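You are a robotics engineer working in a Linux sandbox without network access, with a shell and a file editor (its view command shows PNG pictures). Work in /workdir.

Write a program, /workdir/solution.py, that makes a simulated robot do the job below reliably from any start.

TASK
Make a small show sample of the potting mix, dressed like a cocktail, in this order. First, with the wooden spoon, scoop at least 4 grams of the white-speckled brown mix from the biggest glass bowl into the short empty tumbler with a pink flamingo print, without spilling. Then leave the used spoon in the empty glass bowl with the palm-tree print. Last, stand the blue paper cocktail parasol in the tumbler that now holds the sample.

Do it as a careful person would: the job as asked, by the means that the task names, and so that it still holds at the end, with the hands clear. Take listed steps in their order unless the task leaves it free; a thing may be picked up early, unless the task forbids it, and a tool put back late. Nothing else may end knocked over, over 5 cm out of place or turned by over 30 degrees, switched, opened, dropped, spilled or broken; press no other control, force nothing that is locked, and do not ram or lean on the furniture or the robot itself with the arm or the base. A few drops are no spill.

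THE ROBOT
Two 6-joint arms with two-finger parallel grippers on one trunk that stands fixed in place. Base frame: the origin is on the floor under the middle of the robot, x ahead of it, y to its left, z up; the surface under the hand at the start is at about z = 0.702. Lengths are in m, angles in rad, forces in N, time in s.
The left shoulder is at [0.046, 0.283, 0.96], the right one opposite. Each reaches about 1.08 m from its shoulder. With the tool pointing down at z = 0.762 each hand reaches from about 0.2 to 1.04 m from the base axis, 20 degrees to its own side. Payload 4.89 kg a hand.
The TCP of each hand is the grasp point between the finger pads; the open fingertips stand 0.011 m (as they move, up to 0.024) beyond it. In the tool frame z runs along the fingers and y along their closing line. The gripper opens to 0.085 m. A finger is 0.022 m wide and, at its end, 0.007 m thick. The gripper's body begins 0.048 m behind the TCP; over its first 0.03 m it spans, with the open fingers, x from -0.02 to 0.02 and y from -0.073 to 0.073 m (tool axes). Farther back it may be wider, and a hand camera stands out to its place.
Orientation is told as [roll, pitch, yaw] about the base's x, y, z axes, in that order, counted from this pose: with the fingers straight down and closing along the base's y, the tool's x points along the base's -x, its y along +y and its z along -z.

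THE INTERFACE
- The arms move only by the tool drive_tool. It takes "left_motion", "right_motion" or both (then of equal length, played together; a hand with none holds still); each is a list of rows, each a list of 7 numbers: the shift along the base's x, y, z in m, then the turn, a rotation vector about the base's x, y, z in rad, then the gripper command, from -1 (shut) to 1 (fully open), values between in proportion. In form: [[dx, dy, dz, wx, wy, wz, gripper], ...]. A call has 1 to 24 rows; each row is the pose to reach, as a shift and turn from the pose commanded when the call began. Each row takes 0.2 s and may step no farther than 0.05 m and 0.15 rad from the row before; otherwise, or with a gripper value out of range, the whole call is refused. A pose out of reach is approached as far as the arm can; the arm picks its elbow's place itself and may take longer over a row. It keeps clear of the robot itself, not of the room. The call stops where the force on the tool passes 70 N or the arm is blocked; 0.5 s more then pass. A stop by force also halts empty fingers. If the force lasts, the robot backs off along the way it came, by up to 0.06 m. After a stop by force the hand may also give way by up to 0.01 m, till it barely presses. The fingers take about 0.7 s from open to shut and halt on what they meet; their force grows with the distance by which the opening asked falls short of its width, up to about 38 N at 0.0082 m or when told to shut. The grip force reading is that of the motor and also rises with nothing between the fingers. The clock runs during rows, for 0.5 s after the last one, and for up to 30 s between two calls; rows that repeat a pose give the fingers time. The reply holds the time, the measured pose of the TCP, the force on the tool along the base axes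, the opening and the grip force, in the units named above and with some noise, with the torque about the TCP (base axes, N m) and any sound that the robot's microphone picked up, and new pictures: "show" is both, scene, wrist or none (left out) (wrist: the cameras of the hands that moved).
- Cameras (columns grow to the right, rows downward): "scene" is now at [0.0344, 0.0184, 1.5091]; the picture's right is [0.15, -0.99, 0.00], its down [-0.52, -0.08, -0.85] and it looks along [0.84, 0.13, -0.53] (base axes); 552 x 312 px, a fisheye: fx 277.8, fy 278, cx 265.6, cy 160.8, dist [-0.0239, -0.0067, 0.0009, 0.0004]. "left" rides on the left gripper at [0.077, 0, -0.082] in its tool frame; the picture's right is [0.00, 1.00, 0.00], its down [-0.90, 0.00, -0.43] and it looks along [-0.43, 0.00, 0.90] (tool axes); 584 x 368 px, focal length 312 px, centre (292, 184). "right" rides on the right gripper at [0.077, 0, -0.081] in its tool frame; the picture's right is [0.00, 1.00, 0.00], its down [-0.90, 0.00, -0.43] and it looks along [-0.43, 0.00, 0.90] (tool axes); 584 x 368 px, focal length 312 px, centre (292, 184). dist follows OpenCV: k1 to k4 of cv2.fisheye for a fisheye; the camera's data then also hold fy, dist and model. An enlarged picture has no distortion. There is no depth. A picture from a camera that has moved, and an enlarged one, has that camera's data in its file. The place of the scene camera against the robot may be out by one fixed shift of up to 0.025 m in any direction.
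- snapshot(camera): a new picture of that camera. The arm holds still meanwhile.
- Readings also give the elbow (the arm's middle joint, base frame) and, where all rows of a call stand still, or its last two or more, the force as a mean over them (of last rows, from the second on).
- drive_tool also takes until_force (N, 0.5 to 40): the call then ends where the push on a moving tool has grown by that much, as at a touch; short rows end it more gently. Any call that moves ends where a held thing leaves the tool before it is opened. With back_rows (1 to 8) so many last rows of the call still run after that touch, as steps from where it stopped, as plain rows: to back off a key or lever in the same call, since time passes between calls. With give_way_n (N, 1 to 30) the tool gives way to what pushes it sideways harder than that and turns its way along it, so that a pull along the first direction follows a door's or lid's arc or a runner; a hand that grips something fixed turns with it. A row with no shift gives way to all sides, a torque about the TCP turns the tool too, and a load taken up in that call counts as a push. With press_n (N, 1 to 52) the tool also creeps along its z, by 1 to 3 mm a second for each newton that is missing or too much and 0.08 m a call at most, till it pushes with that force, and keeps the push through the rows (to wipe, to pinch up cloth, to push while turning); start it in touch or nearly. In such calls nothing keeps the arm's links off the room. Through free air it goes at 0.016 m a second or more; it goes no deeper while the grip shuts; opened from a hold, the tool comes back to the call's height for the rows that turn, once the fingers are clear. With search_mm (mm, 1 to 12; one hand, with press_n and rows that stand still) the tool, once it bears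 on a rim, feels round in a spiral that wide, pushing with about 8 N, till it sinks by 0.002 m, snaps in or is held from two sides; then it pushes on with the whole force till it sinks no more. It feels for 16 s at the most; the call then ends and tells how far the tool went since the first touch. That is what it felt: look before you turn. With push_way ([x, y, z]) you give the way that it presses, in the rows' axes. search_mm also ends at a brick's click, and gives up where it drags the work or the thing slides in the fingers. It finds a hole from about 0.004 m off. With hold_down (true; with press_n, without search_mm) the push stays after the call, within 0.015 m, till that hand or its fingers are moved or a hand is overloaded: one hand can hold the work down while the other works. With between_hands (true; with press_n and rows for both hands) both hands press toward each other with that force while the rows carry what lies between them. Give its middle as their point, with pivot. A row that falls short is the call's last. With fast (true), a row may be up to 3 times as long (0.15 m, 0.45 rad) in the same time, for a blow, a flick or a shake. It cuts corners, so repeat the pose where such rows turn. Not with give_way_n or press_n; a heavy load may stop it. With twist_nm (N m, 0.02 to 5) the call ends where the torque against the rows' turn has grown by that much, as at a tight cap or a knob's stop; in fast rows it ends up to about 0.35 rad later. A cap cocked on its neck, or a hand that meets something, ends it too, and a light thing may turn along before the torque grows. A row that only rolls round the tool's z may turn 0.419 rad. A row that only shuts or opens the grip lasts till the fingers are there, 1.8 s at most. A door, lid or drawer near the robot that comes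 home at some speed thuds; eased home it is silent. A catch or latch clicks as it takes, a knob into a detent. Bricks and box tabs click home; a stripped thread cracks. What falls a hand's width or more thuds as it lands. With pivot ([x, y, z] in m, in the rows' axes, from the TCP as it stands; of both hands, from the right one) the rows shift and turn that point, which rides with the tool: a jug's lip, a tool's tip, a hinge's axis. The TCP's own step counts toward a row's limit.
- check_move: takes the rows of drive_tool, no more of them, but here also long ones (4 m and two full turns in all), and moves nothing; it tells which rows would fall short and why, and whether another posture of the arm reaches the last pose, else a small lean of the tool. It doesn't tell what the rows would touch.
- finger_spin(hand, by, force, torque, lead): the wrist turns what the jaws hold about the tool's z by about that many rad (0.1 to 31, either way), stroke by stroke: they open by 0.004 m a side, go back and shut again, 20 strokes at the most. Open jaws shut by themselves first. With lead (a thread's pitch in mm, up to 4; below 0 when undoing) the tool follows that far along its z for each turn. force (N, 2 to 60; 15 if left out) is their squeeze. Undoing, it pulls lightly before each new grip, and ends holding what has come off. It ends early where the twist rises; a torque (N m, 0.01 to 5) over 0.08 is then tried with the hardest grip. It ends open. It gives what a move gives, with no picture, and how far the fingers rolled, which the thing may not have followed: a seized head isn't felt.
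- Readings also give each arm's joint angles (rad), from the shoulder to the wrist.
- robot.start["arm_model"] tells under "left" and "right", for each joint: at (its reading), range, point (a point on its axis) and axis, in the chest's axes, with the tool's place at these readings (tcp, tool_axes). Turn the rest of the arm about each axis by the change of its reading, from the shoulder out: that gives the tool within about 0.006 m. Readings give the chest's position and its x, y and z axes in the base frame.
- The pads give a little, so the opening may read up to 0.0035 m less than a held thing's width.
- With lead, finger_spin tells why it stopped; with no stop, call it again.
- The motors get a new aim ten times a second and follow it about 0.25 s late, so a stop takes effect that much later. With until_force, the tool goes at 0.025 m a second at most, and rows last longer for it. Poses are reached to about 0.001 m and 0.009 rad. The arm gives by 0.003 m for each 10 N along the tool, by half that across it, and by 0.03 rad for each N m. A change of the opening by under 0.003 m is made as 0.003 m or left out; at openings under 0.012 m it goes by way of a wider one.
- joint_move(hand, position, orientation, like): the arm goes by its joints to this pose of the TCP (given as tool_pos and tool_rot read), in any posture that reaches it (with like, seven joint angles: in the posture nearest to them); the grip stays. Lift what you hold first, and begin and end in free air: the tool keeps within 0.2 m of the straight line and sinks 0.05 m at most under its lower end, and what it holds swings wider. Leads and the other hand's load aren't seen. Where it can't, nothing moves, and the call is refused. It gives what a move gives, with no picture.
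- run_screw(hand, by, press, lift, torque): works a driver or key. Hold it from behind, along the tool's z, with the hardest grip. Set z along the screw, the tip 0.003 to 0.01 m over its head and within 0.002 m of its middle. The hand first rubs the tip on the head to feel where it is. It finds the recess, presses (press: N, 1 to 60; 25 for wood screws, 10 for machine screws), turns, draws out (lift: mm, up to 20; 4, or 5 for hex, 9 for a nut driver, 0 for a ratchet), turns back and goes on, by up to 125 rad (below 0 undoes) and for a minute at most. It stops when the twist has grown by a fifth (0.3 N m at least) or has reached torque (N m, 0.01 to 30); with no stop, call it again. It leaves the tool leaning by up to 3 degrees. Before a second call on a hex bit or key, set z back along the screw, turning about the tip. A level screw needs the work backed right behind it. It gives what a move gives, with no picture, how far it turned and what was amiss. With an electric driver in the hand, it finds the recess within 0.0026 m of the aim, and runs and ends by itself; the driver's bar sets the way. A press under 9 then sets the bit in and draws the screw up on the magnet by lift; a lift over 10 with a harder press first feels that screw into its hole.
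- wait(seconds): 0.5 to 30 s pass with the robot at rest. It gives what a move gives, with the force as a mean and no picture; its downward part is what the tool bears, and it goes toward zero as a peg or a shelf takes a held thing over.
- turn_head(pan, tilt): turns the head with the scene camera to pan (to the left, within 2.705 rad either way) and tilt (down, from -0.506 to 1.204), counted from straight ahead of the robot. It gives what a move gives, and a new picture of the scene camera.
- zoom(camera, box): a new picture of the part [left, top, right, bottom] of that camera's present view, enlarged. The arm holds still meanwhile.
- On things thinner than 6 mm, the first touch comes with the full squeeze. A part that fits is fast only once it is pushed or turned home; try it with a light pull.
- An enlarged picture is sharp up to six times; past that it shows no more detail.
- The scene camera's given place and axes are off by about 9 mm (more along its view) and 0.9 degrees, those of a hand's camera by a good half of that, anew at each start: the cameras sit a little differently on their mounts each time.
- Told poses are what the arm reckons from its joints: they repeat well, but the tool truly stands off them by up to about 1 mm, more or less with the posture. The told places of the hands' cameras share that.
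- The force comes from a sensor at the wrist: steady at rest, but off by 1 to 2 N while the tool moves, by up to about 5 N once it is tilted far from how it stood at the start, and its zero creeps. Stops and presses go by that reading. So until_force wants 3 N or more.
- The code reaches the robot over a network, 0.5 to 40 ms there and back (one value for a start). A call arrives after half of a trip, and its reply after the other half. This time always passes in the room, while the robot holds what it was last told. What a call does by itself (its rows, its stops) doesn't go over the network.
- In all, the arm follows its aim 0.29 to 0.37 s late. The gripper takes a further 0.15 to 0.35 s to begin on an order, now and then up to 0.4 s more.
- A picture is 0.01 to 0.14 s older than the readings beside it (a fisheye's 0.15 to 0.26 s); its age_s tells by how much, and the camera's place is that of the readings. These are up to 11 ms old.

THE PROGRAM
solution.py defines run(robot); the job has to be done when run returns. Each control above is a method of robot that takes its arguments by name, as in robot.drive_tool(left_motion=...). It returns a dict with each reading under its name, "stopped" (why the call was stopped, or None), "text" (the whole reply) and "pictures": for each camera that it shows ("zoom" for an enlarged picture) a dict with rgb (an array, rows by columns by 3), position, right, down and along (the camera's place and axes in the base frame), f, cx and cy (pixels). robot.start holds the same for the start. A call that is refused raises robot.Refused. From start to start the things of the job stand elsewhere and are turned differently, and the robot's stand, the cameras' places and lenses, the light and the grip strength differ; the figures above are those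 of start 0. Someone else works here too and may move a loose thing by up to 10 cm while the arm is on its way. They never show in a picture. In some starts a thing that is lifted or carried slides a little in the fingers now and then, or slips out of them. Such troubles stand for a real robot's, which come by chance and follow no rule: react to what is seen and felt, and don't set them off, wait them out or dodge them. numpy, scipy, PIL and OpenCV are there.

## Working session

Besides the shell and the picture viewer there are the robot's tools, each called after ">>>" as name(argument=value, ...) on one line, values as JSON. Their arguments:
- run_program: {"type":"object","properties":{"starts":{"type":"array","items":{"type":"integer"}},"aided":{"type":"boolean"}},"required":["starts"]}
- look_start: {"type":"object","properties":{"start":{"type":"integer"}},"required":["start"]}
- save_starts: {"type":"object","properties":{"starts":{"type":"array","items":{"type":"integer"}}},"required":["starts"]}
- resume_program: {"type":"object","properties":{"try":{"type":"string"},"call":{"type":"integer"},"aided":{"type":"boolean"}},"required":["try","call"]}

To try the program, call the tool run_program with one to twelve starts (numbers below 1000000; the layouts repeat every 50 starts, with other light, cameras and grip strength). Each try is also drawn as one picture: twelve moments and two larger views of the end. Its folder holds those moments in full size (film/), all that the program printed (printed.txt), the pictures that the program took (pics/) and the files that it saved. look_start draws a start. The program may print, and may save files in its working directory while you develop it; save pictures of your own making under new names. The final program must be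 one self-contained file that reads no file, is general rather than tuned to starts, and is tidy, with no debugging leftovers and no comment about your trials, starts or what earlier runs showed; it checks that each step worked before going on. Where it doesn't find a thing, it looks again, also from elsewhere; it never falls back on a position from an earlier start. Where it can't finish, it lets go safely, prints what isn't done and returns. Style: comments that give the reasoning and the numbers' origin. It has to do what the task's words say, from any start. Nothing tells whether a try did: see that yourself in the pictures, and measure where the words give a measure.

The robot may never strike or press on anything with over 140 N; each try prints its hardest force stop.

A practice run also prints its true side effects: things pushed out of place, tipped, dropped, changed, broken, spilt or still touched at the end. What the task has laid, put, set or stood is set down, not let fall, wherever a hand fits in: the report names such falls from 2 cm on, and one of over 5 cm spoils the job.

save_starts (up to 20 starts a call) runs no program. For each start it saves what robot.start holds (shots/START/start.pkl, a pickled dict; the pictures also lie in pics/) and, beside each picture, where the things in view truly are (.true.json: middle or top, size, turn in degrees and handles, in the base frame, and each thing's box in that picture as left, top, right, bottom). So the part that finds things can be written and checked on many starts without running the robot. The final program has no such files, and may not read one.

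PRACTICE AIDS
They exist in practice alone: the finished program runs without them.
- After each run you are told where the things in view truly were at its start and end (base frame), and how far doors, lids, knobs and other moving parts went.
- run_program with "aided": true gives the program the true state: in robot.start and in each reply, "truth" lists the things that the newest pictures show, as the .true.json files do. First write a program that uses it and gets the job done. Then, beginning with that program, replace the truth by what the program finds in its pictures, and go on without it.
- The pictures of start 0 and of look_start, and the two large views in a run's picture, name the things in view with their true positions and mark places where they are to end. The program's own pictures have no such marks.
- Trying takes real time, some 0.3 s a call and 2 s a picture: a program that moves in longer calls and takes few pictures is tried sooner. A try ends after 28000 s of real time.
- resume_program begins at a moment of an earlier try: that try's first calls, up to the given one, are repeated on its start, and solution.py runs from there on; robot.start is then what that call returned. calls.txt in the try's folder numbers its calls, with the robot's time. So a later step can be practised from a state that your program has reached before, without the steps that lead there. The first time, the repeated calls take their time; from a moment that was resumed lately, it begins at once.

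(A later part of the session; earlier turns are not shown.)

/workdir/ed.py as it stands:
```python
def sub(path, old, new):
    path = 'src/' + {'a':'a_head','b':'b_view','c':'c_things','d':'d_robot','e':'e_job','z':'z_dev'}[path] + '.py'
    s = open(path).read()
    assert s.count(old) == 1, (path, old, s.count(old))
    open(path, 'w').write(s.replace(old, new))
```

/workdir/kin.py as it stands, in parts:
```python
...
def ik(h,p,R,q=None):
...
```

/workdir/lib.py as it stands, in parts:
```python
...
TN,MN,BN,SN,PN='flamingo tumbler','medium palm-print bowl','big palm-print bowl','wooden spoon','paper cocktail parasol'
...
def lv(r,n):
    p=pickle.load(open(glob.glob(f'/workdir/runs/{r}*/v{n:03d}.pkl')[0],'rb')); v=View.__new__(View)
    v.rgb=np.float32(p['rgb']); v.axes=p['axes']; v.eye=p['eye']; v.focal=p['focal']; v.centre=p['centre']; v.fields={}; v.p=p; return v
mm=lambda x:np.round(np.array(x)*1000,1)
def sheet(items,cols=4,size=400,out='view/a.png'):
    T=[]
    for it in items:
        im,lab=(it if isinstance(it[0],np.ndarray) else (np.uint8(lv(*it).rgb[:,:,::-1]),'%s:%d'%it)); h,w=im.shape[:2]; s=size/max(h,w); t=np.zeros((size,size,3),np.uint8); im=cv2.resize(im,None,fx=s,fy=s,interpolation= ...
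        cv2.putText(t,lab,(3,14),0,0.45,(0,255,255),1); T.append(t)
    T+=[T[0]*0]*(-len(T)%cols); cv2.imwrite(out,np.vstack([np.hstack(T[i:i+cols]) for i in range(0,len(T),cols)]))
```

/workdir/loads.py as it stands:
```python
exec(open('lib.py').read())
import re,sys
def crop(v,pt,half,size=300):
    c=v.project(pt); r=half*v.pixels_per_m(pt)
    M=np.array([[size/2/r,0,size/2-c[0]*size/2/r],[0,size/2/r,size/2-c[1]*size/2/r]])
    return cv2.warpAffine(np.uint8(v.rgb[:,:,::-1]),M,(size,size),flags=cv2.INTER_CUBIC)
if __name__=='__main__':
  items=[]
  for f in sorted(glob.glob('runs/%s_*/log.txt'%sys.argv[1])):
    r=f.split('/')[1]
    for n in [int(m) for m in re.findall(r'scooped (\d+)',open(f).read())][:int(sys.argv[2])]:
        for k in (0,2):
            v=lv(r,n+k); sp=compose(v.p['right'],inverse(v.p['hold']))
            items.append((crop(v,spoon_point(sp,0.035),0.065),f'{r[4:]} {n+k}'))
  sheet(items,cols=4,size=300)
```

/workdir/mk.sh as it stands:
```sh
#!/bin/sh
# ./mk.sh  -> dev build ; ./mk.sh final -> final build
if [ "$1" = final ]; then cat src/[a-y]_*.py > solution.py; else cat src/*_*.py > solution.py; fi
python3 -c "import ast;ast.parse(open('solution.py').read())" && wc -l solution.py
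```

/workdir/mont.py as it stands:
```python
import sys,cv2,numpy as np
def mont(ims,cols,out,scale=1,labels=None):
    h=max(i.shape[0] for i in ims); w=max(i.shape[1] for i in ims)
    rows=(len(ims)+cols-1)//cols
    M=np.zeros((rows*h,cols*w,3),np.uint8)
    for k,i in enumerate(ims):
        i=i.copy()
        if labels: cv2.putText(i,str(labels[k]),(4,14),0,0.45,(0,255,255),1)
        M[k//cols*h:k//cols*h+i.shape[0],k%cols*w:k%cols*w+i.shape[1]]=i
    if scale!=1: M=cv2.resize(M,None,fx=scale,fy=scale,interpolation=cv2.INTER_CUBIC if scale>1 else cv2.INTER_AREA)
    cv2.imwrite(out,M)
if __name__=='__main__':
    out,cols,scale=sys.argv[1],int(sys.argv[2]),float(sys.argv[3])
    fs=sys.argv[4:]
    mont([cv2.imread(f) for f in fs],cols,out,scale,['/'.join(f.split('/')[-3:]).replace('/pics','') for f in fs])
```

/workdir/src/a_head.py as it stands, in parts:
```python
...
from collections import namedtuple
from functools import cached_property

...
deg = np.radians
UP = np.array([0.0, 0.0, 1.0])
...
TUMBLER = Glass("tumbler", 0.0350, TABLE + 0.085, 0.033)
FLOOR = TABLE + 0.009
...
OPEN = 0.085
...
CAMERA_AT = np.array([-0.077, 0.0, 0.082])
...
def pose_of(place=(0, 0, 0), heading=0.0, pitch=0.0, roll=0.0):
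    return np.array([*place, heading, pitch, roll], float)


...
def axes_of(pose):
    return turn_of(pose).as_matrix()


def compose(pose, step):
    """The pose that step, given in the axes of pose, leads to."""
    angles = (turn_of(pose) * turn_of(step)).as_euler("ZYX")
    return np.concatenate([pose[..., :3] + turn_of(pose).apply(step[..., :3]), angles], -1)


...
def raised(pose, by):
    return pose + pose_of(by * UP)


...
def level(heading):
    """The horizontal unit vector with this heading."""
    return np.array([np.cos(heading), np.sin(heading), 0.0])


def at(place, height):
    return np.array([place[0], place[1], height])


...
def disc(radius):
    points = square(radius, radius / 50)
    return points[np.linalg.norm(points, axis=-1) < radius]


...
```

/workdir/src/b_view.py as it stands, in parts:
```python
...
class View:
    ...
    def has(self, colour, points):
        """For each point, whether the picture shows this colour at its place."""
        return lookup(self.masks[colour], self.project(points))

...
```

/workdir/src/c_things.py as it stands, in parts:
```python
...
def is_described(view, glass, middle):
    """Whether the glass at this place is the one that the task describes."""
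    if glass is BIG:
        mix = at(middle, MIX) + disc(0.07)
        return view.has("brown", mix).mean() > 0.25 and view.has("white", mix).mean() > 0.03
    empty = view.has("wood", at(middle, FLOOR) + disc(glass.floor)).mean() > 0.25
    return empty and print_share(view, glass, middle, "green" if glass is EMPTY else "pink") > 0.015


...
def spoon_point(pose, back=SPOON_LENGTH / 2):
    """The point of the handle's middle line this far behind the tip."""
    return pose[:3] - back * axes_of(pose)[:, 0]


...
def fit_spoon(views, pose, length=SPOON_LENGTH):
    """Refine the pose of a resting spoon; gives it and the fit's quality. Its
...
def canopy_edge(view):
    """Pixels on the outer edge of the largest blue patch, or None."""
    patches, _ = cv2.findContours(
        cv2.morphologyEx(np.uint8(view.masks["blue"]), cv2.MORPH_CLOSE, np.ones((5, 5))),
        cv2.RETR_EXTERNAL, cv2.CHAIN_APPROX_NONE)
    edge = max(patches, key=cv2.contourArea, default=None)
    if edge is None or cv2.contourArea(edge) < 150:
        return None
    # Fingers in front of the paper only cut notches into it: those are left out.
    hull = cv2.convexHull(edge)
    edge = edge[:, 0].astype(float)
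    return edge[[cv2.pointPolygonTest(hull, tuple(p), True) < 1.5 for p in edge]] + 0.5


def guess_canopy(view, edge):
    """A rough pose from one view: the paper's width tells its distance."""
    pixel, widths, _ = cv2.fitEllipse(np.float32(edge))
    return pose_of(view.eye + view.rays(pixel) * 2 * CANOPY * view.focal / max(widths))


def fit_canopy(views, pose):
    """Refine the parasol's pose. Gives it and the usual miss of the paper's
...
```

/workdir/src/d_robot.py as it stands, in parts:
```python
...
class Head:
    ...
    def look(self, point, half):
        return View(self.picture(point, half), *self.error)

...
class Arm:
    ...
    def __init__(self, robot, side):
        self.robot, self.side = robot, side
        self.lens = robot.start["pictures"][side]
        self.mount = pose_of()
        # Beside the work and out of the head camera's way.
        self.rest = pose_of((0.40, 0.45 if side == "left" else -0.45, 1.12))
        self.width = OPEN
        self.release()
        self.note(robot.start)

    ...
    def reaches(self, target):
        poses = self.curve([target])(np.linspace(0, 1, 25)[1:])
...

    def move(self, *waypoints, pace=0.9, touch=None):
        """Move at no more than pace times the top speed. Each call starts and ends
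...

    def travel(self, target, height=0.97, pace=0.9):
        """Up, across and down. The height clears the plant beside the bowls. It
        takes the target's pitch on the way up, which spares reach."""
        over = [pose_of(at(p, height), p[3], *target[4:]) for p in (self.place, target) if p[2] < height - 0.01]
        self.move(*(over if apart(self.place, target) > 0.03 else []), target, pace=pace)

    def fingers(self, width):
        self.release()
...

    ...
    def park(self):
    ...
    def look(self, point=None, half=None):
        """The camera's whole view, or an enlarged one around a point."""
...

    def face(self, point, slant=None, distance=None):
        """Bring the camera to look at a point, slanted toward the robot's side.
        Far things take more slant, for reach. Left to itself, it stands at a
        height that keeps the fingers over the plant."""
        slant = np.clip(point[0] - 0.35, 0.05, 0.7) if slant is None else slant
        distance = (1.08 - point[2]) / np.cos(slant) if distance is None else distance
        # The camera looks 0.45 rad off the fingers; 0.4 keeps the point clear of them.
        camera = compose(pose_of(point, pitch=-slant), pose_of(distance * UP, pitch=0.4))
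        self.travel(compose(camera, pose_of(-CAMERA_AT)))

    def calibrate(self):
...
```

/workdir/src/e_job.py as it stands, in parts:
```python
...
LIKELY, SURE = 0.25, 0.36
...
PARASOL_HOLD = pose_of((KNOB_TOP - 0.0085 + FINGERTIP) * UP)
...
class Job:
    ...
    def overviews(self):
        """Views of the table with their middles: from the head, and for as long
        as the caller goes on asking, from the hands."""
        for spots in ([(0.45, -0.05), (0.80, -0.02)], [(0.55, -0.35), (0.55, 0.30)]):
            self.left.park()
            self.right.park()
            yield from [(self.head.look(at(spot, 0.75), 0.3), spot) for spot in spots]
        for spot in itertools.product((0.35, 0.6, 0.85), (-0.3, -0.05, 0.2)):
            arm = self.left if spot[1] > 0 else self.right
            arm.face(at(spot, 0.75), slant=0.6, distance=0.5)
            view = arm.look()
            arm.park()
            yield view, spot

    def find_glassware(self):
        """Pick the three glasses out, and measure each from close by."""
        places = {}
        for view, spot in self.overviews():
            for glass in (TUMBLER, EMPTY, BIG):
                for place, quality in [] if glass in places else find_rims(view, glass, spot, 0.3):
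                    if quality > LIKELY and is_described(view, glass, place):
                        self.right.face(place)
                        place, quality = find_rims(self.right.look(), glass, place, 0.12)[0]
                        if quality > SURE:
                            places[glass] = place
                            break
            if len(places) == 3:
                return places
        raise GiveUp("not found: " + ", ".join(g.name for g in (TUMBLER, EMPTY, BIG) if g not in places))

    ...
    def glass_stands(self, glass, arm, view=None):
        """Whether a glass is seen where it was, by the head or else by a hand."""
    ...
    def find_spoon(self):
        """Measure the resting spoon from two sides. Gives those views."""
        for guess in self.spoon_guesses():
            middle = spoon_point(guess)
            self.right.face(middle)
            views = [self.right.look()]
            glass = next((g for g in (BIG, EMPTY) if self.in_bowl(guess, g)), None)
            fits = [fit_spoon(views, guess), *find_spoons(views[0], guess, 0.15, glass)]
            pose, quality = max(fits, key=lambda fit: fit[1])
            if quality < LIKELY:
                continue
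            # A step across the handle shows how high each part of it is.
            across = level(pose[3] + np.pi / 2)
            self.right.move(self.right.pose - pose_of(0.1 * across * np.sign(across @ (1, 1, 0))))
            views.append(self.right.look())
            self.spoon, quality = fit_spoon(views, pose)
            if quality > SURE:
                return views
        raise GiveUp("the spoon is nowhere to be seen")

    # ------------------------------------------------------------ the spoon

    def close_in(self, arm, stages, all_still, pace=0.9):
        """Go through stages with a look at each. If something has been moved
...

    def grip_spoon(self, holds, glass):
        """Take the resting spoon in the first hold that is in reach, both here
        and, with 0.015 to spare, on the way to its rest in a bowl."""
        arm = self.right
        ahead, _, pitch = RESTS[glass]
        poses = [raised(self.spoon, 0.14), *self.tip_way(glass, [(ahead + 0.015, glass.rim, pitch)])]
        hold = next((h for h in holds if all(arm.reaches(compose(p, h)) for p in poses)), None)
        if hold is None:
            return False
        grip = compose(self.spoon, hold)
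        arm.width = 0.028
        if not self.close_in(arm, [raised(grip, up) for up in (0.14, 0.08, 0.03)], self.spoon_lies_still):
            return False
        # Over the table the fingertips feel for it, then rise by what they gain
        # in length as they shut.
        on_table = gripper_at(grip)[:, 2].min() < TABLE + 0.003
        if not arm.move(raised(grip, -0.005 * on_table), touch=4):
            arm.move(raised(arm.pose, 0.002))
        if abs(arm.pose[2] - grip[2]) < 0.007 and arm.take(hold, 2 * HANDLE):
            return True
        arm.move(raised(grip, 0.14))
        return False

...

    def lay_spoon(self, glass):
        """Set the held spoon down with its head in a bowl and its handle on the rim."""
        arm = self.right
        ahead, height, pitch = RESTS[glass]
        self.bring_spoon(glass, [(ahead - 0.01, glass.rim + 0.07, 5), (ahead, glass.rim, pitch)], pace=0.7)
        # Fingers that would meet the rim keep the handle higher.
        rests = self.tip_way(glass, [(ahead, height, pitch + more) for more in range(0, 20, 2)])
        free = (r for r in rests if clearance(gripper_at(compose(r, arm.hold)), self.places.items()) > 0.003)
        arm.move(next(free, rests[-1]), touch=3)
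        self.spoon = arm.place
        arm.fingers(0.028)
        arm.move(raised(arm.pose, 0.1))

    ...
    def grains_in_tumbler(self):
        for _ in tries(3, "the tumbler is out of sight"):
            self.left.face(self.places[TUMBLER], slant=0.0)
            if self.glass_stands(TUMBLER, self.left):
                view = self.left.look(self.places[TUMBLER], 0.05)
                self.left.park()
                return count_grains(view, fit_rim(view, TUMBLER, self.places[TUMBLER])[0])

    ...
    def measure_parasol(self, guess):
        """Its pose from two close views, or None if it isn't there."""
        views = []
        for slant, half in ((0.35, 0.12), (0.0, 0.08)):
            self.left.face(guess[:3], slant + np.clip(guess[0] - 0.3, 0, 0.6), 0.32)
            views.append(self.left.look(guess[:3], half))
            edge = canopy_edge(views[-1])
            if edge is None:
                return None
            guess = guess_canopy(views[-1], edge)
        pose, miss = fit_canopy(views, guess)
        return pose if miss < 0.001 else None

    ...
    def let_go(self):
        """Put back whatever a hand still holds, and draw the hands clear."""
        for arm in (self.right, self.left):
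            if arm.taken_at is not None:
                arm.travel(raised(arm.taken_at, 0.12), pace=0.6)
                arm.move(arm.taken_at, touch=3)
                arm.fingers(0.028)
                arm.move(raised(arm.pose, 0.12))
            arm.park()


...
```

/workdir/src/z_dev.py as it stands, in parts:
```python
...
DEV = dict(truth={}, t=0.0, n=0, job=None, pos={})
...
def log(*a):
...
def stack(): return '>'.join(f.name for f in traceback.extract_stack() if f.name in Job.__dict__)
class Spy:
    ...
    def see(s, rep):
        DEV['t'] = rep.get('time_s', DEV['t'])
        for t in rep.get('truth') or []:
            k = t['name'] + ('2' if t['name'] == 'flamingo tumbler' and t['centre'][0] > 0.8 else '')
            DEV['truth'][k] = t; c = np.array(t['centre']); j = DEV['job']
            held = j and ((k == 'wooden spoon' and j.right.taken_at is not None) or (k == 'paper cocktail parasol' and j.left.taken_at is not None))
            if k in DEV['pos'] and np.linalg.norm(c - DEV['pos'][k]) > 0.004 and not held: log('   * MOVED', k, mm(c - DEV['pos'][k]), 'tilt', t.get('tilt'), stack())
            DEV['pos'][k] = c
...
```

```bash
cd /workdir && python3 - <<'EOF'
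from ed import sub
sub('c','''    empty = view.has("wood", at(middle, FLOOR) + disc(glass.floor)).mean() > 0.25
''','''    # The table shows through an empty one; half way up, since its floor may glare.
    empty = view.has("wood", at(middle, FLOOR + 0.04) + disc(glass.floor)).mean() > 0.25
''')
sub('c','''    """Pixels on the outer edge of the largest blue patch, or None."""
''','''    """Pixels on the outer edge of the largest blue patch, or None. A patch that
    runs out of the picture doesn't count, since its size is unknown."""
''')
sub('c','''    edge = max(patches, key=cv2.contourArea, default=None)
''','''    corner = np.array(view.rgb.shape[1::-1]) - 1
    edge = max((p for p in patches if np.all((p > 0) & (p < corner))), key=cv2.contourArea, default=None)
''')
sub('d','''        """Up, across and down. The height clears the plant beside the bowls. It
        takes the target's pitch on the way up, which spares reach."""
        over = [pose_of(at(p, height), p[3], *target[4:]) for p in (self.place, target) if p[2] < height - 0.01]
''','''        """Up, across and down. The height clears the plant beside the bowls. Up
        there, the lower pitch keeps the wrist nearer, which spares reach."""
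        over = [pose_of(at(p, height), p[3], min(p[4], target[4]), p[5])
                for p in (self.place, target) if p[2] < height - 0.01]
''')
sub('d','''    def face(self, point, slant=None, distance=None):
        """Bring the camera to look at a point, slanted toward the robot's side.
        Far things take more slant, for reach. Left to itself, it stands at a
        height that keeps the fingers over the plant."""
        slant = np.clip(point[0] - 0.35, 0.05, 0.7) if slant is None else slant
        distance = (1.08 - point[2]) / np.cos(slant) if distance is None else distance
        # The camera looks 0.45 rad off the fingers; 0.4 keeps the point clear of them.
        camera = compose(pose_of(point, pitch=-slant), pose_of(distance * UP, pitch=0.4))
        self.travel(compose(camera, pose_of(-CAMERA_AT)))
''','''    def face(self, point, slant=0.0):
        """Bring the camera to look at a point, from a height that keeps the fingers
        over the plants. It looks down on near things, and at a slant (and so
        much more) on far ones. Gives False, and stays, if that is out of reach."""
        slant += np.clip(point[0] - 0.4, 0, 0.6)
        distance = max(0.3, (1.08 - point[2]) / np.cos(slant))
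        # The camera looks 0.45 rad off the fingers; 0.4 keeps the point clear of them.
        camera = compose(pose_of(point, pitch=-slant), pose_of(distance * UP, pitch=0.4))
        hand = compose(camera, pose_of(-CAMERA_AT))
        if not self.reaches(hand):
            return False
        self.travel(hand, width=OPEN)
        return True
''')
sub('d','''    def travel(self, target, height=0.97, pace=0.9):''','''    def travel(self, target, pace=0.9):''')
sub('d','''        self.travel(hand, width=OPEN)
''','''        self.width = OPEN
        self.travel(hand)
''')
sub('d','''        over = [pose_of(at(p, height)''','''        height = 0.97
        over = [pose_of(at(p, height)''')
sub('e','''            arm.face(at(spot, 0.75), slant=0.6, distance=0.5)
            view = arm.look()
            arm.park()
            yield view, spot
''','''            if arm.face(at(spot, 0.75)):
                view = arm.look()
                arm.park()
                yield view, spot
''')
sub('e','''                    if quality > LIKELY and is_described(view, glass, place):
                        self.right.face(place)
''','''                    if quality > LIKELY and is_described(view, glass, place) and self.right.face(place):
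''')
sub('e','''            middle = spoon_point(guess)
            self.right.face(middle)
            views = [self.right.look()]
''','''            if not self.right.face(spoon_point(guess)):
                continue
            views = [self.right.look()]
''')
sub('e','''            if quality < LIKELY:
                continue
            # A step across the handle shows how high each part of it is.
            across = level(pose[3] + np.pi / 2)
            self.right.move(self.right.pose - pose_of(0.1 * across * np.sign(across @ (1, 1, 0))))
            views.append(self.right.look())
            self.spoon, quality = fit_spoon(views, pose)
            if quality > SURE:
                return views
''','''            # A step across the handle shows how high each part of it is.
            across = level(pose[3] + np.pi / 2)
            aside = self.right.pose - pose_of(0.1 * across * np.sign(across @ (1, 1, 0)))
            if quality > LIKELY and self.right.reaches(aside):
                self.right.move(aside)
                views.append(self.right.look())
                pose, quality = fit_spoon(views, pose)
                # Clutter seldom fits in both views, so a little less will do.
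                if quality > SURE - 0.05:
                    self.spoon = pose
                    return views
''')
sub('e','''            self.left.face(self.places[TUMBLER], slant=0.0)
            if self.glass_stands(TUMBLER, self.left):''','''            if self.left.face(self.places[TUMBLER]) and self.glass_stands(TUMBLER, self.left):''')
sub('e','''            self.left.face(guess[:3], slant + np.clip(guess[0] - 0.3, 0, 0.6), 0.32)
''','''            if not self.left.face(guess[:3], slant):
                return None
''')
sub('e','((0.35, 0.12), (0.0, 0.08))','((0.45, 0.12), (0.1, 0.08))')
sub('e','''            if arm.taken_at is not None:
                arm.travel(raised(arm.taken_at, 0.12), pace=0.6)
                arm.move(arm.taken_at, touch=3)
                arm.fingers(0.028)
                arm.move(raised(arm.pose, 0.12))
            arm.park()
''','''            with suppress(GiveUp, Slipped, arm.robot.Refused):
                if arm.taken_at is not None:
                    arm.travel(raised(arm.taken_at, 0.1), pace=0.6)
                    arm.move(arm.taken_at, touch=3)
                    arm.fingers(0.028)
            with suppress(GiveUp, Slipped, arm.robot.Refused):
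                arm.park()
''')
sub('a','from functools import','from contextlib import suppress\nfrom functools import')
sub('z','''> 0.004 and not held: log('   * MOVED', k, mm(c - DEV['pos'][k]), 'tilt', t.get('tilt'), stack())''','''> (0.004 if 'spoon' in k or 'parasol' in k else 0.0012) and not held: log('   * MOVED', k, mm(c - DEV['pos'][k]), 'tilt', t.get('tilt'), stack())''')
EOF
./mk.sh; cat > t.py <<'EOF'
import kin
exec(open('lib.py').read())
R0=np.diag([-1,1,-1.])
def rch(hand,side='right'):
    q,e=kin.ik(side,hand[:3],axes_of(hand)@R0); return ('%.2f'%q[2] if e<1e-3 else 'X')
def face(point,slant=0):
    point=np.array(point); slant+=np.clip(point[0]-.4,0,.6); d=max(.3,(1.08-point[2])/np.cos(slant))
    return compose(compose(pose_of(point,pitch=-slant),pose_of(d*UP,pitch=.4)),pose_of(-CAMERA_AT))
for p in [(.95,-.006,.815),(1.0,0,.815),(.875,-.03,.81),(.725,-.075,.78),(.6,0,.71),(.6,.1,.71),(.49,.09,.787),(.28,.09,.787)]: h=face(p); print(p,mm(h[:3]),rch(h))
for p in [(.96,.117,.857),(.96,.217,.857),(.86,.117,.857),(.49,-.085,.787),(.28,-.085,.787)]:
    for s in (.45,.1,0): h=face(p,s); print(p,s,mm(h[:3]),rch(h,'left'),end=' | ')
    print()
for p in [(.96,.117,.857),(.96,.217,.857),(1.0,.117,.857)]:
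    P=pose_of(p,0,deg(-28),deg(3)); up=compose(P,pose_of(.115*UP))
    print([rch(compose(q,PARASOL_HOLD),'left') for q in (P,up,pose_of(at(up,.97),0,up[4],up[5]))])
EOF
python3 t.py
```

```text
1217 solution.py
(0.95, -0.006, 0.815) [ 875.9   -6.  1010.4] X
(1.0, 0, 0.815) [ 910.5    0.  1014.9] X
(0.875, -0.03, 0.81) [ 819.1  -30.  1004. ] 0.62
(0.725, -0.075, 0.78) [694.6 -75.  992.5] 1.15
(0.6, 0, 0.71) [584.2   0.  984.3] 1.26
(0.6, 0.1, 0.71) [584.2 100.  984.3] 0.99
(0.49, 0.09, 0.787) [511.4  90.  984.2] 1.16
(0.28, 0.09, 0.787) [319.   90.  981.5] 1.57
(0.96, 0.117, 0.857) 0.45 [ 715.   117.  1056.9] 1.65 | (0.96, 0.117, 0.857) 0.1 [ 871.6  117.  1034.5] 0.78 | (0.96, 0.117, 0.857) 0 [ 889.7  117.  1042.5] 0.42 | 
(0.96, 0.217, 0.857) 0.45 [ 715.   217.  1056.9] 1.78 | (0.96, 0.217, 0.857) 0.1 [ 871.6  217.  1034.5] 0.96 | (0.96, 0.217, 0.857) 0 [ 889.7  217.  1042.5] 0.68 | 
(0.86, 0.117, 0.857) 0.45 [ 680.4  117.  1046. ] 1.69 | (0.86, 0.117, 0.857) 0.1 [ 789.7  117.  1042.5] 1.02 | (0.86, 0.117, 0.857) 0 [ 808.6  117.  1048.6] 0.78 | 
(0.49, -0.085, 0.787) 0.45 [ 402.1  -85.  1009.5] 1.66 | (0.49, -0.085, 0.787) 0.1 [491.6 -85.  985.4] 1.30 | (0.49, -0.085, 0.787) 0 [511.4 -85.  984.2] 1.18 | 
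(0.28, -0.085, 0.787) 0.45 [ 219.5  -85.  1002. ] 1.84 | (0.28, -0.085, 0.787) 0.1 [299.4 -85.  984.4] 1.65 | (0.28, -0.085, 0.787) 0 [319.  -85.  981.5] 1.58 | 
['0.89', '1.02', '1.01']
['1.06', '1.18', '1.17']
['0.64', '0.83', '0.81']
```

```bash
cd /workdir && python3 - <<'EOF'
from ed import sub
sub('d','np.clip(point[0] - 0.4, 0, 0.6)','np.clip(1.3 * (point[0] - 0.4), 0, 0.8)')
sub('e','((0.45, 0.12), (0.1, 0.08))','((0.3, 0.12), (0.0, 0.08))')
EOF
./mk.sh; sed -i 's/np.clip(point\[0\]-.4,0,.6)/np.clip(1.3*(point[0]-.4),0,.8)/; s/(.45,.1,0)/(.3,0)/' t.py; python3 t.py | head -13
```

```text
1217 solution.py
(0.95, -0.006, 0.815) [ 818.5   -6.  1025.9] 0.87
(1.0, 0, 0.815) [ 839.8    0.  1032.4] 0.82
(0.875, -0.03, 0.81) [ 776.1  -30.  1016.5] 1.01
(0.725, -0.075, 0.78) [669.  -75.  999.8] 1.32
(0.6, 0, 0.71) [566.4   0.  988.1] 1.36
(0.6, 0.1, 0.71) [566.4 100.  988.1] 1.10
(0.49, 0.09, 0.787) [506.   90.  984.7] 1.20
(0.28, 0.09, 0.787) [319.   90.  981.5] 1.57
(0.96, 0.117, 0.857) 0.3 [ 700.8  117.  1058.9] 1.70 | (0.96, 0.117, 0.857) 0 [ 859.7  117.  1028.1] 0.95 | 
(0.96, 0.217, 0.857) 0.3 [ 700.8  217.  1058.9] 1.83 | (0.96, 0.217, 0.857) 0 [ 859.7  217.  1028.1] 1.11 | 
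(0.86, 0.117, 0.857) 0.3 [ 687.   117.  1044.7] 1.66 | (0.86, 0.117, 0.857) 0 [ 782.7  117.  1039.7] 1.10 | 
(0.49, -0.085, 0.787) 0.3 [438.6 -85.  999.3] 1.55 | (0.49, -0.085, 0.787) 0 [506.  -85.  984.7] 1.21 | 
(0.28, -0.085, 0.787) 0.3 [257.8 -85.  990.7] 1.78 | (0.28, -0.085, 0.787) 0 [319.  -85.  981.5] 1.58 | 
```

>>> run_program(starts=[2,7,8,10,11,14], aided=true)

```text
start 2: the program ran to its end; ended at 241 s after 172 calls; force stops 0; side effects: none; picture: runs/024_start2/film.png
truly, at the start (base frame, m): wooden spoon middle [0.595, -0.165, 0.71], turned 88.0 degrees; big palm-print bowl middle [0.95, -0.106, 0.758], turned -90.0 degrees; flamingo tumbler middle [0.448, 0.01, 0.745], turned -57.0 degrees; medium palm-print bowl middle [0.725, -0.175, 0.742], turned -85.0 degrees; paper cocktail parasol middle [0.971, 0.119, 0.83], turned -85.0 degrees; plain glass tumbler middle [0.665, 0.325, 0.745], turned -20.0 degrees; small flamingo bowl middle [0.76, 0.195, 0.738], turned -35.0 degrees; palm-print tumbler middle [0.79, 0.335, 0.745], turned 0.0 degrees; flour scoop middle [0.615, 0.13, 0.723], turned -86.0 degrees; small nursery pot middle [0.645, -0.42, 0.744], turned -90.0 degrees; potted climbing plant middle [0.84, -0.37, 0.815], turned -90.0 degrees; small palm-print bowl middle [0.775, 0.025, 0.738], turned -70.0 degrees; potted tradescantia middle [0.959, 0.258, 0.863], turned -90.0 degrees
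truly, at the end (base frame, m): wooden spoon middle [0.649, -0.195, 0.789], turned 14.0 degrees; big palm-print bowl middle [0.95, -0.106, 0.758], turned -90.0 degrees; flamingo tumbler middle [0.448, 0.01, 0.745], turned -57.0 degrees; medium palm-print bowl middle [0.725, -0.175, 0.742], turned -85.0 degrees; paper cocktail parasol middle [0.445, 0.009, 0.76], turned -86.0 degrees
truly, parts that move: left table drawer slides from 0 (shut) to 300 (open) mm: 0 at the start, 0 to 0 on the way, 0 at the end; right table drawer slides from 0 (shut) to 300 (open) mm: 0 at the start, 0 to 0 on the way, 0 at the end; pull-out reading board slides from 0 (shut) to 150 (open) mm: 150 at the start, 150 to 150 on the way, 150 at the end
count 14.9
Done.

start 7: the program ran to its end; ended at 240 s after 181 calls; force stops 0; side effects: none; picture: runs/024_start7/film.png
truly, at the start (base frame, m): wooden spoon middle [0.569, -0.176, 0.71], turned -88.0 degrees; big palm-print bowl middle [0.95, -0.105, 0.758], turned -90.0 degrees; flamingo tumbler middle [0.384, -0.041, 0.745], turned -170.0 degrees; medium palm-print bowl middle [0.725, -0.175, 0.742], turned -85.0 degrees; paper cocktail parasol middle [0.971, 0.12, 0.83], turned -85.0 degrees; small nursery pot middle [0.645, -0.42, 0.744], turned -90.0 degrees; potted climbing plant middle [0.84, -0.37, 0.815], turned -90.0 degrees; flour scoop middle [0.615, 0.13, 0.723], turned -86.0 degrees; kitchen scale middle [0.685, -0.625, 0.711], turned -90.0 degrees; plain glass tumbler middle [0.665, 0.325, 0.745], turned -20.0 degrees; kitchen scale tare button middle [0.599, -0.68, 0.721], slid to -0.0 (shut 0.0, open 0.002); small flamingo bowl middle [0.76, 0.195, 0.738], turned -35.0 degrees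; small palm-print bowl middle [0.775, 0.025, 0.738], turned -70.0 degrees; palm-print tumbler middle [0.79, 0.335, 0.745], turned 0.0 degrees
truly, at the end (base frame, m): wooden spoon middle [0.65, -0.195, 0.789], turned 14.0 degrees; big palm-print bowl middle [0.95, -0.105, 0.758], turned -90.0 degrees; flamingo tumbler middle [0.384, -0.041, 0.745], turned -170.0 degrees; medium palm-print bowl middle [0.725, -0.175, 0.742], turned -85.0 degrees; paper cocktail parasol middle [0.376, -0.041, 0.759], turned -94.0 degrees
truly, parts that move: kitchen scale tare button slides from 0 (shut) to 2 (open) mm: -0 at the start, -0 to -0 on the way, -0 at the end; left table drawer slides from 0 (shut) to 300 (open) mm: 0 at the start, 0 to 0 on the way, 0 at the end; pull-out reading board slides from 0 (shut) to 150 (open) mm: 150 at the start, 150 to 150 on the way, 150 at the end
count 18.0
Done.

start 8: the program ran to its end; ended at 241 s after 168 calls; force stops 0; side effects: none; picture: runs/024_start8/film.png
truly, at the start (base frame, m): wooden spoon middle [0.505, -0.204, 0.71], turned -83.0 degrees; big palm-print bowl middle [0.9, -0.106, 0.758], turned -90.0 degrees; flamingo tumbler middle [0.387, -0.084, 0.745], turned 21.0 degrees; medium palm-print bowl middle [0.675, -0.175, 0.742], turned -85.0 degrees; paper cocktail parasol middle [0.921, 0.119, 0.83], turned -85.0 degrees; flour scoop middle [0.565, 0.13, 0.723], turned -86.0 degrees; small nursery pot middle [0.595, -0.42, 0.744], turned -90.0 degrees; small palm-print bowl middle [0.725, 0.025, 0.738], turned -70.0 degrees; small flamingo bowl middle [0.71, 0.195, 0.738], turned -35.0 degrees; potted climbing plant middle [0.79, -0.37, 0.815], turned -90.0 degrees; plain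 glass tumbler middle [0.615, 0.325, 0.745], turned -20.0 degrees; palm-print tumbler middle [0.74, 0.335, 0.745], turned 0.0 degrees; tall flamingo glass middle [0.929, 0.12, 0.782], turned -90.0 degrees; potted tradescantia middle [0.909, 0.258, 0.863], turned -90.0 degrees
truly, at the end (base frame, m): wooden spoon middle [0.599, -0.195, 0.789], turned 15.0 degrees; big palm-print bowl middle [0.9, -0.106, 0.758], turned -90.0 degrees; flamingo tumbler middle [0.387, -0.084, 0.745], turned 21.0 degrees; medium palm-print bowl middle [0.675, -0.175, 0.742], turned -85.0 degrees; paper cocktail parasol middle [0.386, -0.084, 0.761], turned -85.0 degrees; small nursery pot middle [0.595, -0.42, 0.744], turned -90.0 degrees
truly, parts that move: left table drawer slides from 0 (shut) to 300 (open) mm: 0 at the start, 0 to 0 on the way, 0 at the end; right table drawer slides from 0 (shut) to 300 (open) mm: 0 at the start, 0 to 0 on the way, 0 at the end; pull-out reading board slides from 0 (shut) to 150 (open) mm: 150 at the start, 150 to 150 on the way, 150 at the end
count 12.5
Done.

start 10: the program ran to its end; ended at 235 s after 168 calls; force stops 0; side effects: none; picture: runs/024_start10/film.png
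truly, at the start (base frame, m): wooden spoon middle [0.495, -0.115, 0.71], turned 88.0 degrees; big palm-print bowl middle [0.85, -0.056, 0.758], turned -90.0 degrees; flamingo tumbler middle [0.402, 0.018, 0.745], turned -31.0 degrees; medium palm-print bowl middle [0.625, -0.125, 0.742], turned -85.0 degrees; paper cocktail parasol middle [0.871, 0.169, 0.83], turned -85.0 degrees; potted climbing plant middle [0.74, -0.32, 0.815], turned -90.0 degrees; flour scoop middle [0.515, 0.18, 0.723], turned -86.0 degrees; small flamingo bowl middle [0.66, 0.245, 0.738], turned -35.0 degrees; plain glass tumbler middle [0.565, 0.375, 0.745], turned -20.0 degrees; small nursery pot middle [0.545, -0.37, 0.744], turned -90.0 degrees; small palm-print bowl middle [0.675, 0.075, 0.738], turned -70.0 degrees; palm-print tumbler middle [0.69, 0.385, 0.745], turned 0.0 degrees; flamingo tumbler middle [0.929, -0.21, 0.745], turned -90.0 degrees
truly, at the end (base frame, m): wooden spoon middle [0.553, -0.154, 0.789], turned 20.0 degrees; big palm-print bowl middle [0.85, -0.056, 0.758], turned -90.0 degrees; flamingo tumbler middle [0.402, 0.018, 0.745], turned -31.0 degrees; medium palm-print bowl middle [0.625, -0.125, 0.742], turned -85.0 degrees; paper cocktail parasol middle [0.388, 0.017, 0.756], turned -86.0 degrees; small nursery pot middle [0.545, -0.37, 0.744], turned -90.0 degrees; plain glass tumbler middle [0.565, 0.375, 0.745], turned -20.0 degrees; kitchen scale tare button middle [0.499, -0.63, 0.721], slid to -0.0 (shut 0.0, open 0.002)
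truly, parts that move: left table drawer slides from 0 (shut) to 300 (open) mm: 0 at the start, 0 to 0 on the way, 0 at the end; right table drawer slides from 0 (shut) to 300 (open) mm: 0 at the start, 0 to 0 on the way, 0 at the end; pull-out reading board slides from 0 (shut) to 150 (open) mm: 150 at the start, 150 to 150 on the way, 150 at the end; kitchen scale tare button slides from 0 (shut) to 2 (open) mm: -0 at the start, -0 to -0 on the way, -0 at the end
count 14.7
Done.

start 11: the program ran to its end; ended at 350 s after 245 calls; force stops 0; side effects: none; picture: runs/024_start11/film.png
truly, at the start (base frame, m): wooden spoon middle [0.495, -0.115, 0.71], turned 88.0 degrees; big palm-print bowl middle [0.85, -0.056, 0.758], turned -90.0 degrees; flamingo tumbler middle [0.284, 0.03, 0.745], turned -90.0 degrees; medium palm-print bowl middle [0.625, -0.125, 0.742], turned -85.0 degrees; paper cocktail parasol middle [0.871, 0.169, 0.83], turned -85.0 degrees; potted climbing plant middle [0.74, -0.32, 0.815], turned -90.0 degrees; small nursery pot middle [0.545, -0.37, 0.744], turned -90.0 degrees; flour scoop middle [0.515, 0.18, 0.723], turned -86.0 degrees; small flamingo bowl middle [0.66, 0.245, 0.738], turned -35.0 degrees; plain glass tumbler middle [0.565, 0.375, 0.745], turned -20.0 degrees; small palm-print bowl middle [0.675, 0.075, 0.738], turned -70.0 degrees; palm-print tumbler middle [0.69, 0.385, 0.745], turned 0.0 degrees; kitchen scale middle [0.585, -0.575, 0.711], turned -90.0 degrees
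truly, at the end (base frame, m): wooden spoon middle [0.551, -0.152, 0.789], turned 20.0 degrees; big palm-print bowl middle [0.85, -0.056, 0.758], turned -90.0 degrees; flamingo tumbler middle [0.284, 0.03, 0.745], turned -90.0 degrees; medium palm-print bowl middle [0.625, -0.125, 0.742], turned -85.0 degrees; paper cocktail parasol middle [0.27, 0.031, 0.756], turned -87.0 degrees; small nursery pot middle [0.545, -0.37, 0.744], turned -90.0 degrees; plain glass tumbler middle [0.565, 0.375, 0.745], turned -20.0 degrees; kitchen scale tare button middle [0.499, -0.63, 0.721], slid to -0.0 (shut 0.0, open 0.002)
truly, parts that move: kitchen scale tare button slides from 0 (shut) to 2 (open) mm: -0 at the start, -0 to -0 on the way, -0 at the end; left table drawer slides from 0 (shut) to 300 (open) mm: 0 at the start, 0 to 0 on the way, 0 at the end; right table drawer slides from 0 (shut) to 300 (open) mm: 0 at the start, 0 to 0 on the way, 0 at the end; pull-out reading board slides from 0 (shut) to 150 (open) mm: 150 at the start, 150 to 150 on the way, 150 at the end
count 7.6
count 12.2
Done.

start 14: the program ran to its end; ended at 229 s after 168 calls; force stops 0; side effects: none; picture: runs/024_start14/film.png
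truly, at the start (base frame, m): wooden spoon middle [0.545, -0.165, 0.71], turned 88.0 degrees; big palm-print bowl middle [0.9, -0.105, 0.758], turned -90.0 degrees; flamingo tumbler middle [0.406, -0.078, 0.745], turned -76.0 degrees; medium palm-print bowl middle [0.675, -0.175, 0.742], turned -85.0 degrees; paper cocktail parasol middle [0.921, 0.12, 0.83], turned -85.0 degrees; small nursery pot middle [0.595, -0.42, 0.744], turned -90.0 degrees; potted climbing plant middle [0.79, -0.37, 0.815], turned -90.0 degrees; flour scoop middle [0.565, 0.13, 0.723], turned -86.0 degrees; small flamingo bowl middle [0.71, 0.195, 0.738], turned -35.0 degrees; plain glass tumbler middle [0.615, 0.325, 0.745], turned -20.0 degrees; small palm-print bowl middle [0.725, 0.025, 0.738], turned -70.0 degrees; kitchen scale middle [0.635, -0.625, 0.711], turned -90.0 degrees; kitchen scale tare button middle [0.549, -0.68, 0.721], slid to -0.0 (shut 0.0, open 0.002); palm-print tumbler middle [0.74, 0.335, 0.745], turned 0.0 degrees
truly, at the end (base frame, m): wooden spoon middle [0.604, -0.195, 0.788], turned 15.0 degrees; big palm-print bowl middle [0.9, -0.105, 0.758], turned -90.0 degrees; flamingo tumbler middle [0.406, -0.078, 0.745], turned -76.0 degrees; medium palm-print bowl middle [0.677, -0.174, 0.742], turned -85.0 degrees; paper cocktail parasol middle [0.389, -0.078, 0.756], turned -87.0 degrees; small nursery pot middle [0.595, -0.42, 0.744], turned -90.0 degrees
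truly, parts that move: kitchen scale tare button slides from 0 (shut) to 2 (open) mm: -0 at the start, -0 to -0 on the way, -0 at the end; left table drawer slides from 0 (shut) to 300 (open) mm: 0 at the start, 0 to 0 on the way, 0 at the end; pull-out reading board slides from 0 (shut) to 150 (open) mm: 150 at the start, 150 to 150 on the way, 150 at the end
count 14.0
Done.
```

```bash
cd /workdir && cat > rep.py <<'EOF'
exec(open('loads.py').read().split("if __name__")[0])
items=[]
for f in sorted(glob.glob('runs/%s_*/log.txt'%sys.argv[1])):
    r=f.split('/')[1]; L=open(f).read().split('\n'); print('==',r)
    for l in L:
        if 'wooden spoon' in l and 'lay_spoon' in l and max(abs(int(x)) for x in re.search(r'\[(.*?)\]',l)[1].split())<13: continue
        if 'stop:' in l and 'force' in l and 'grip_spoon' in l: continue
        if re.search('MOVED|stop:|text:|False|None|Trace|Error',l) or re.search(r'track \d+ [a-z ]+ [1-9]',l): print('  ',re.sub(' +',' ',l)[:150])
    hs=[l for l in L if re.search('^ *[\d.]+ +(hold|grip True|laid|spoon) ',l) and 'err' in l]
    E=np.array([[int(x) for x in re.search(r'err c \[(.*?)\]',l)[1].split(',')] for l in hs]) if hs else np.zeros((1,3))
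    print('   err range',E.min(0),E.max(0),[re.sub(' +',' ',l)[:62] for l in L if 'canopy' in l][-1:])
    for m in re.finditer(r'count (\d+) ([\d.]+)',open(f).read()):
        v=lv(r,int(m[1])); items.append((crop(v,at(v.p['places']['tumbler'],0.73),0.06,260),f'{r[9:]}: {m[2]}'))
sheet(items,cols=6,size=260)
EOF
python3 rep.py 024
```

```text
== 024_start10
   210.7 * MOVED flamingo stirrer [-3 -1 0] tilt 16 stand_parasol>take_parasol
   226.4 * MOVED paper cocktail parasol [-17 0 -8] tilt 28 stand_parasol>set_parasol
   err range [-9 -1 -6] [2 2 8] ['231.1 canopy 49 [377 18 772] [ 6.4 -0.8] miss 0.4 [13 0 13]']
== 024_start11
   261.6 still 50 False
   263.1 grip False 50 [0 0] -0.0 0.0281
   271.3 still 56 False
   272.7 grip False 52 [0 0] -0.0 0.0276
   325.0 * MOVED flamingo stirrer [-2 -1 0] tilt 15 stand_parasol>take_parasol
   325.0 * MOVED spotted paper straw [-1 -1 0] tilt 16 stand_parasol>take_parasol
   341.4 * MOVED paper cocktail parasol [-16 2 -8] tilt 27 stand_parasol>set_parasol
   err range [-10  -2  -6] [2 1 4] ['346.3 canopy 76 [260 34 773] [3.7 2.2] miss 0.4 [11 -3 12]']
== 024_start14
   142.7 stop: stopped in row 2 (right hand): the force fill_tumbler>lay_spoon
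   182.2 * MOVED medium palm-print bowl [2 1 0] tilt 0 leave_spoon>lay_spoon
   182.2 stop: stopped in row 2 (right hand): the force leave_spoon>lay_spoon
   205.2 * MOVED flamingo stirrer [-2 -1 0] tilt 15 stand_parasol>take_parasol
   220.3 * MOVED paper cocktail parasol [-8 0 -3] tilt 12 stand_parasol>set_parasol
   221.7 * MOVED paper cocktail parasol [-8 0 -3] tilt 24 stand_parasol>set_parasol
   err range [ -7  -1 -14] [12  1  6] ['224.8 canopy 49 [380 -78 775] [ 4.6 -1.8] miss 0.4 [11 1 10]']
== 024_start2
    54.4 * MOVED wooden spoon [5 0 0] tilt 10 fill_tumbler>take_spoon_to_work>grip_spoon
    73.2 * MOVED wooden spoon [ 0 -1 -24] tilt 21 fill_tumbler>take_spoon_to_work>lay_spoon
   215.9 * MOVED spotted paper straw [-1 -1 1] tilt 16 stand_parasol>take_parasol
   231.7 * MOVED paper cocktail parasol [-4 0 -4] tilt 9 stand_parasol>set_parasol
   err range [-9 -2 -5] [ 9  5 24] ['236.5 canopy 48 [440 7 787] [ 4.8 -0.6] miss 0.2 [7 2 1]']
== 024_start7
    47.7 track 12 empty bowl None q 0.20 [ 0 -1]
    53.2 * MOVED wooden spoon [5 0 0] tilt 3 fill_tumbler>take_spoon_to_work>grip_spoon
    74.7 * MOVED wooden spoon [ -3 -3 -17] tilt 23 fill_tumbler>take_spoon_to_work>lay_spoon
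   151.8 stop: stopped in row 2 (right hand): the force fill_tumbler>lay_spoon
   215.2 * MOVED spotted paper straw [-1 -1 0] tilt 16 stand_parasol>take_parasol
   err range [-5 -5 -5] [ 7  0 23] ['235.6 canopy 49 [371 -38 788] [-15.1 -8.6] miss 0.3 [-1 2 0]']
== 024_start8
    45.8 track 11 empty bowl None q 0.16 [0 0]
    47.1 track 12 empty bowl None q 0.19 [0 0]
   215.7 * MOVED flamingo stirrer [-3 -1 0] tilt 15 stand_parasol>take_parasol
   231.3 * MOVED paper cocktail parasol [-4 0 -1] tilt 8 stand_parasol>set_parasol
   err range [-7 -2 -6] [1 0 4] ['236.2 canopy 48 [383 -84 787] [-11.7 0.1] miss 0.2 [-2 0 2]']/workdir/rep.py:9: SyntaxWarning: invalid escape sequence '\d'
  hs=[l for l in L if re.search('^ *[\d.]+ +(hold|grip True|laid|spoon) ',l) and 'err' in l]
```

View /workdir/view/a.png

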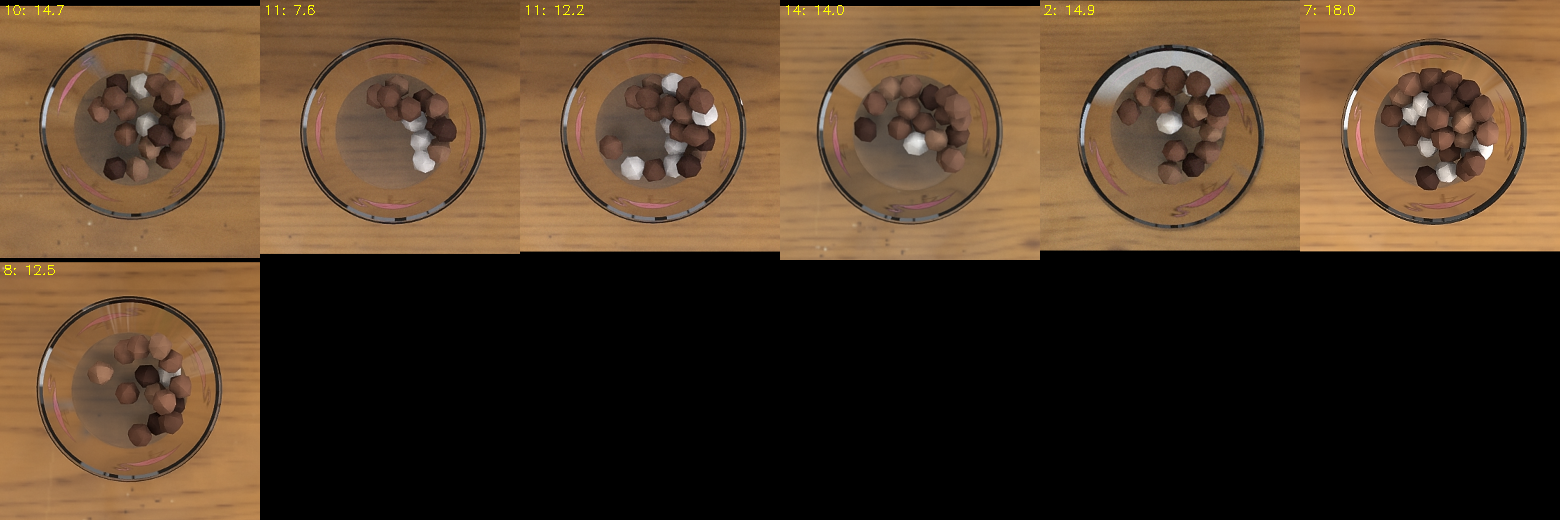

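```bash
cd /workdir && sed -i "s/re.search('^ \*/re.search(r'^ */" rep.py; grep -v "track\|still" runs/024_start2/log.txt | sed -n '4,12p' | cut -c1-150;  grep -v "track\|still" runs/024_start7/log.txt | sed -n '4,12p' | cut -c1-150; grep -v "track\|still" runs/024_start14/log.txt | sed -n '13,26p' | cut -c1-150; cat > t.py <<'EOF'
exec(open('loads.py').read().split("if __name__")[0])
for r in sorted(glob.glob('runs/024_*')):
    r=r[5:]; n=int(re.findall(r'canopy (\d+)',open(f'runs/{r}/log.txt').read())[-1]); vs=[lv(r,n-1),lv(r,n)]
    t=vs[1].p['truth'][PN]; g=guess_canopy(vs[1],canopy_edge(vs[1])); o=[]
    for p,ro in ((0,0),(25,0),(-25,0),(0,25),(0,-25)):
        P,miss=fit_canopy(vs,g+pose_of(pitch=deg(p),roll=deg(ro))); o.append('%s %.2f'%(np.round(np.degrees(P[4:])).astype(int),miss*1000))
    print(r,t.get('tilt'),o)
print(t)
EOF
python3 t.py
```

```text
 37.8 spoon 8 [599 -14 703] [90.1 -7.2] q 0.59 err c [1, 5, 24] h [1, 8, 32]
 51.2    stop: stopped in row 2 (right hand): the force fill_tumbler>take_spoon_to_work>grip_spoon
 54.4    * MOVED wooden spoon [5 0 0] tilt 10 fill_tumbler>take_spoon_to_work>grip_spoon
 54.4 grip True 32 [-240   56] 10.0 0.0125 err c [1, -1, 23] h [2, 0, 30]
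 66.7   hold 13 [-250   56] 10.6 q 0.19 err c [-9, -1, 23] h [-8, -1, 31]
 73.2    * MOVED wooden spoon [  0  -1 -24] tilt 21 fill_tumbler>take_spoon_to_work>lay_spoon
 74.6 laid big bowl 20.0 err c [9, -2, 0] h [9, -1, 0]
 78.6 spoon 15 [1009  -94  757] [14.7 19.6] q 0.54 err c [-1, 1, 3] h [0, 0, 3]
 87.5 grip True 3 [-145    6] 36.0 0.0109 err c [0, -1, 2] h [0, -1, 3]
 36.4 spoon 8 [ 574 -327  709] [-90.2  -9. ] q 0.53 err c [1, -5, 23] h [2, -8, 32]
 36.4    check: l turned by [0.436, -0.262, -0.122] rad about the base axes)
 36.4    check: l turned by [0.436, -0.262, -0.122] rad about the base axes)
 36.4    check: l turned by [0.436, -0.262, -0.122] rad about the base axes)
 36.4    check:  tool turned by [0.07, -0.244, 0.0] rad about the base axes)
 50.1    stop: stopped in row 2 (right hand): the force fill_tumbler>take_spoon_to_work>grip_spoon
 53.2    * MOVED wooden spoon [5 0 0] tilt 3 fill_tumbler>take_spoon_to_work>grip_spoon
 53.2 grip True 60 [-230   56] 10.0 0.0125 err c [0, 0, 21] h [1, 0, 31]
 68.3   hold 13 [-239   54] 18.4 q 0.18 err c [-5, 0, 23] h [-5, 0, 30]
111.5   hold 24 [-148    6] 36.3 q 0.30 err c [0, -1, 1] h [0, 0, 2]
112.7   hold 25 [-147    6] 37.9 q 0.31 err c [0, 0, 1] h [1, 0, 0]
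128.1 poured
138.1   hold 26 [-143    6] 37.6 q 0.31 err c [2, 0, -3] h [2, 0, -2]
142.7    stop: stopped in row 2 (right hand): the force fill_tumbler>lay_spoon
146.1 laid big bowl 20.2 err c [6, 0, -4] h [6, 0, 0]
155.4 count 29 14.0
159.6 spoon 30 [950 -90 749] [17.3 23.2] q 0.51 err c [1, 0, 2] h [2, 0, 3]
168.9 grip True 51 [-220   10] 0.0 0.012 err c [2, 0, 2] h [2, 0, 2]
176.9   hold 35 [-213   10] 6.1 q 0.33 err c [9, 0, -4] h [10, 1, 0]
182.2    * MOVED medium palm-print bowl [2 1 0] tilt 0 leave_spoon>lay_spoon
182.2    stop: stopped in row 2 (right hand): the force leave_spoon>lay_spoon
184.0    * MOVED wooden spoon [ -3  -1 -11] tilt 31 leave_spoon>lay_spoon
185.4 laid empty bowl 31.9 err c [12, 0, -14] h [12, 0, -16]
024_start10 28 ['[ 6 -1] 0.36', '[ 6 -1] 0.36', '[-29   1] 0.29', '[-29   1] 0.29', '[-29   1] 0.29']
024_start11 27 ['[4 2] 0.40', '[4 2] 0.40', '[-28  -1] 0.24', '[-28  -1] 0.24', '[-28  -1] 0.24']
024_start14 25 ['[ 5 -2] 0.35', '[ 5 -2] 0.35', '[-27   1] 0.26', '[-27   1] 0.26', '[-27   1] 0.26']
024_start2 9 ['[ 5 -1] 0.21', '[ 5 -1] 0.21', '[ 5 -1] 0.21', '[ 5 -1] 0.21', '[ 5 -1] 0.21']
024_start7 14 ['[-15  -9] 0.30', '[-4 11] 0.40', '[-15  -9] 0.30', '[-4 11] 0.40', '[-15  -9] 0.30']
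024_start8 8 ['[-12   0] 0.21', '[-12   0] 0.21', '[-12   0] 0.21', '[-12   0] 0.21', '[-12   0] 0.21']
{'name': 'paper cocktail parasol', 'centre': [0.386, -0.084, 0.761], 'size': [0.067, 0.067, 0.1], 'yaw': -85.0, 'tilt': 8, 'foot_top_z': [0.706, 0.815]}
```

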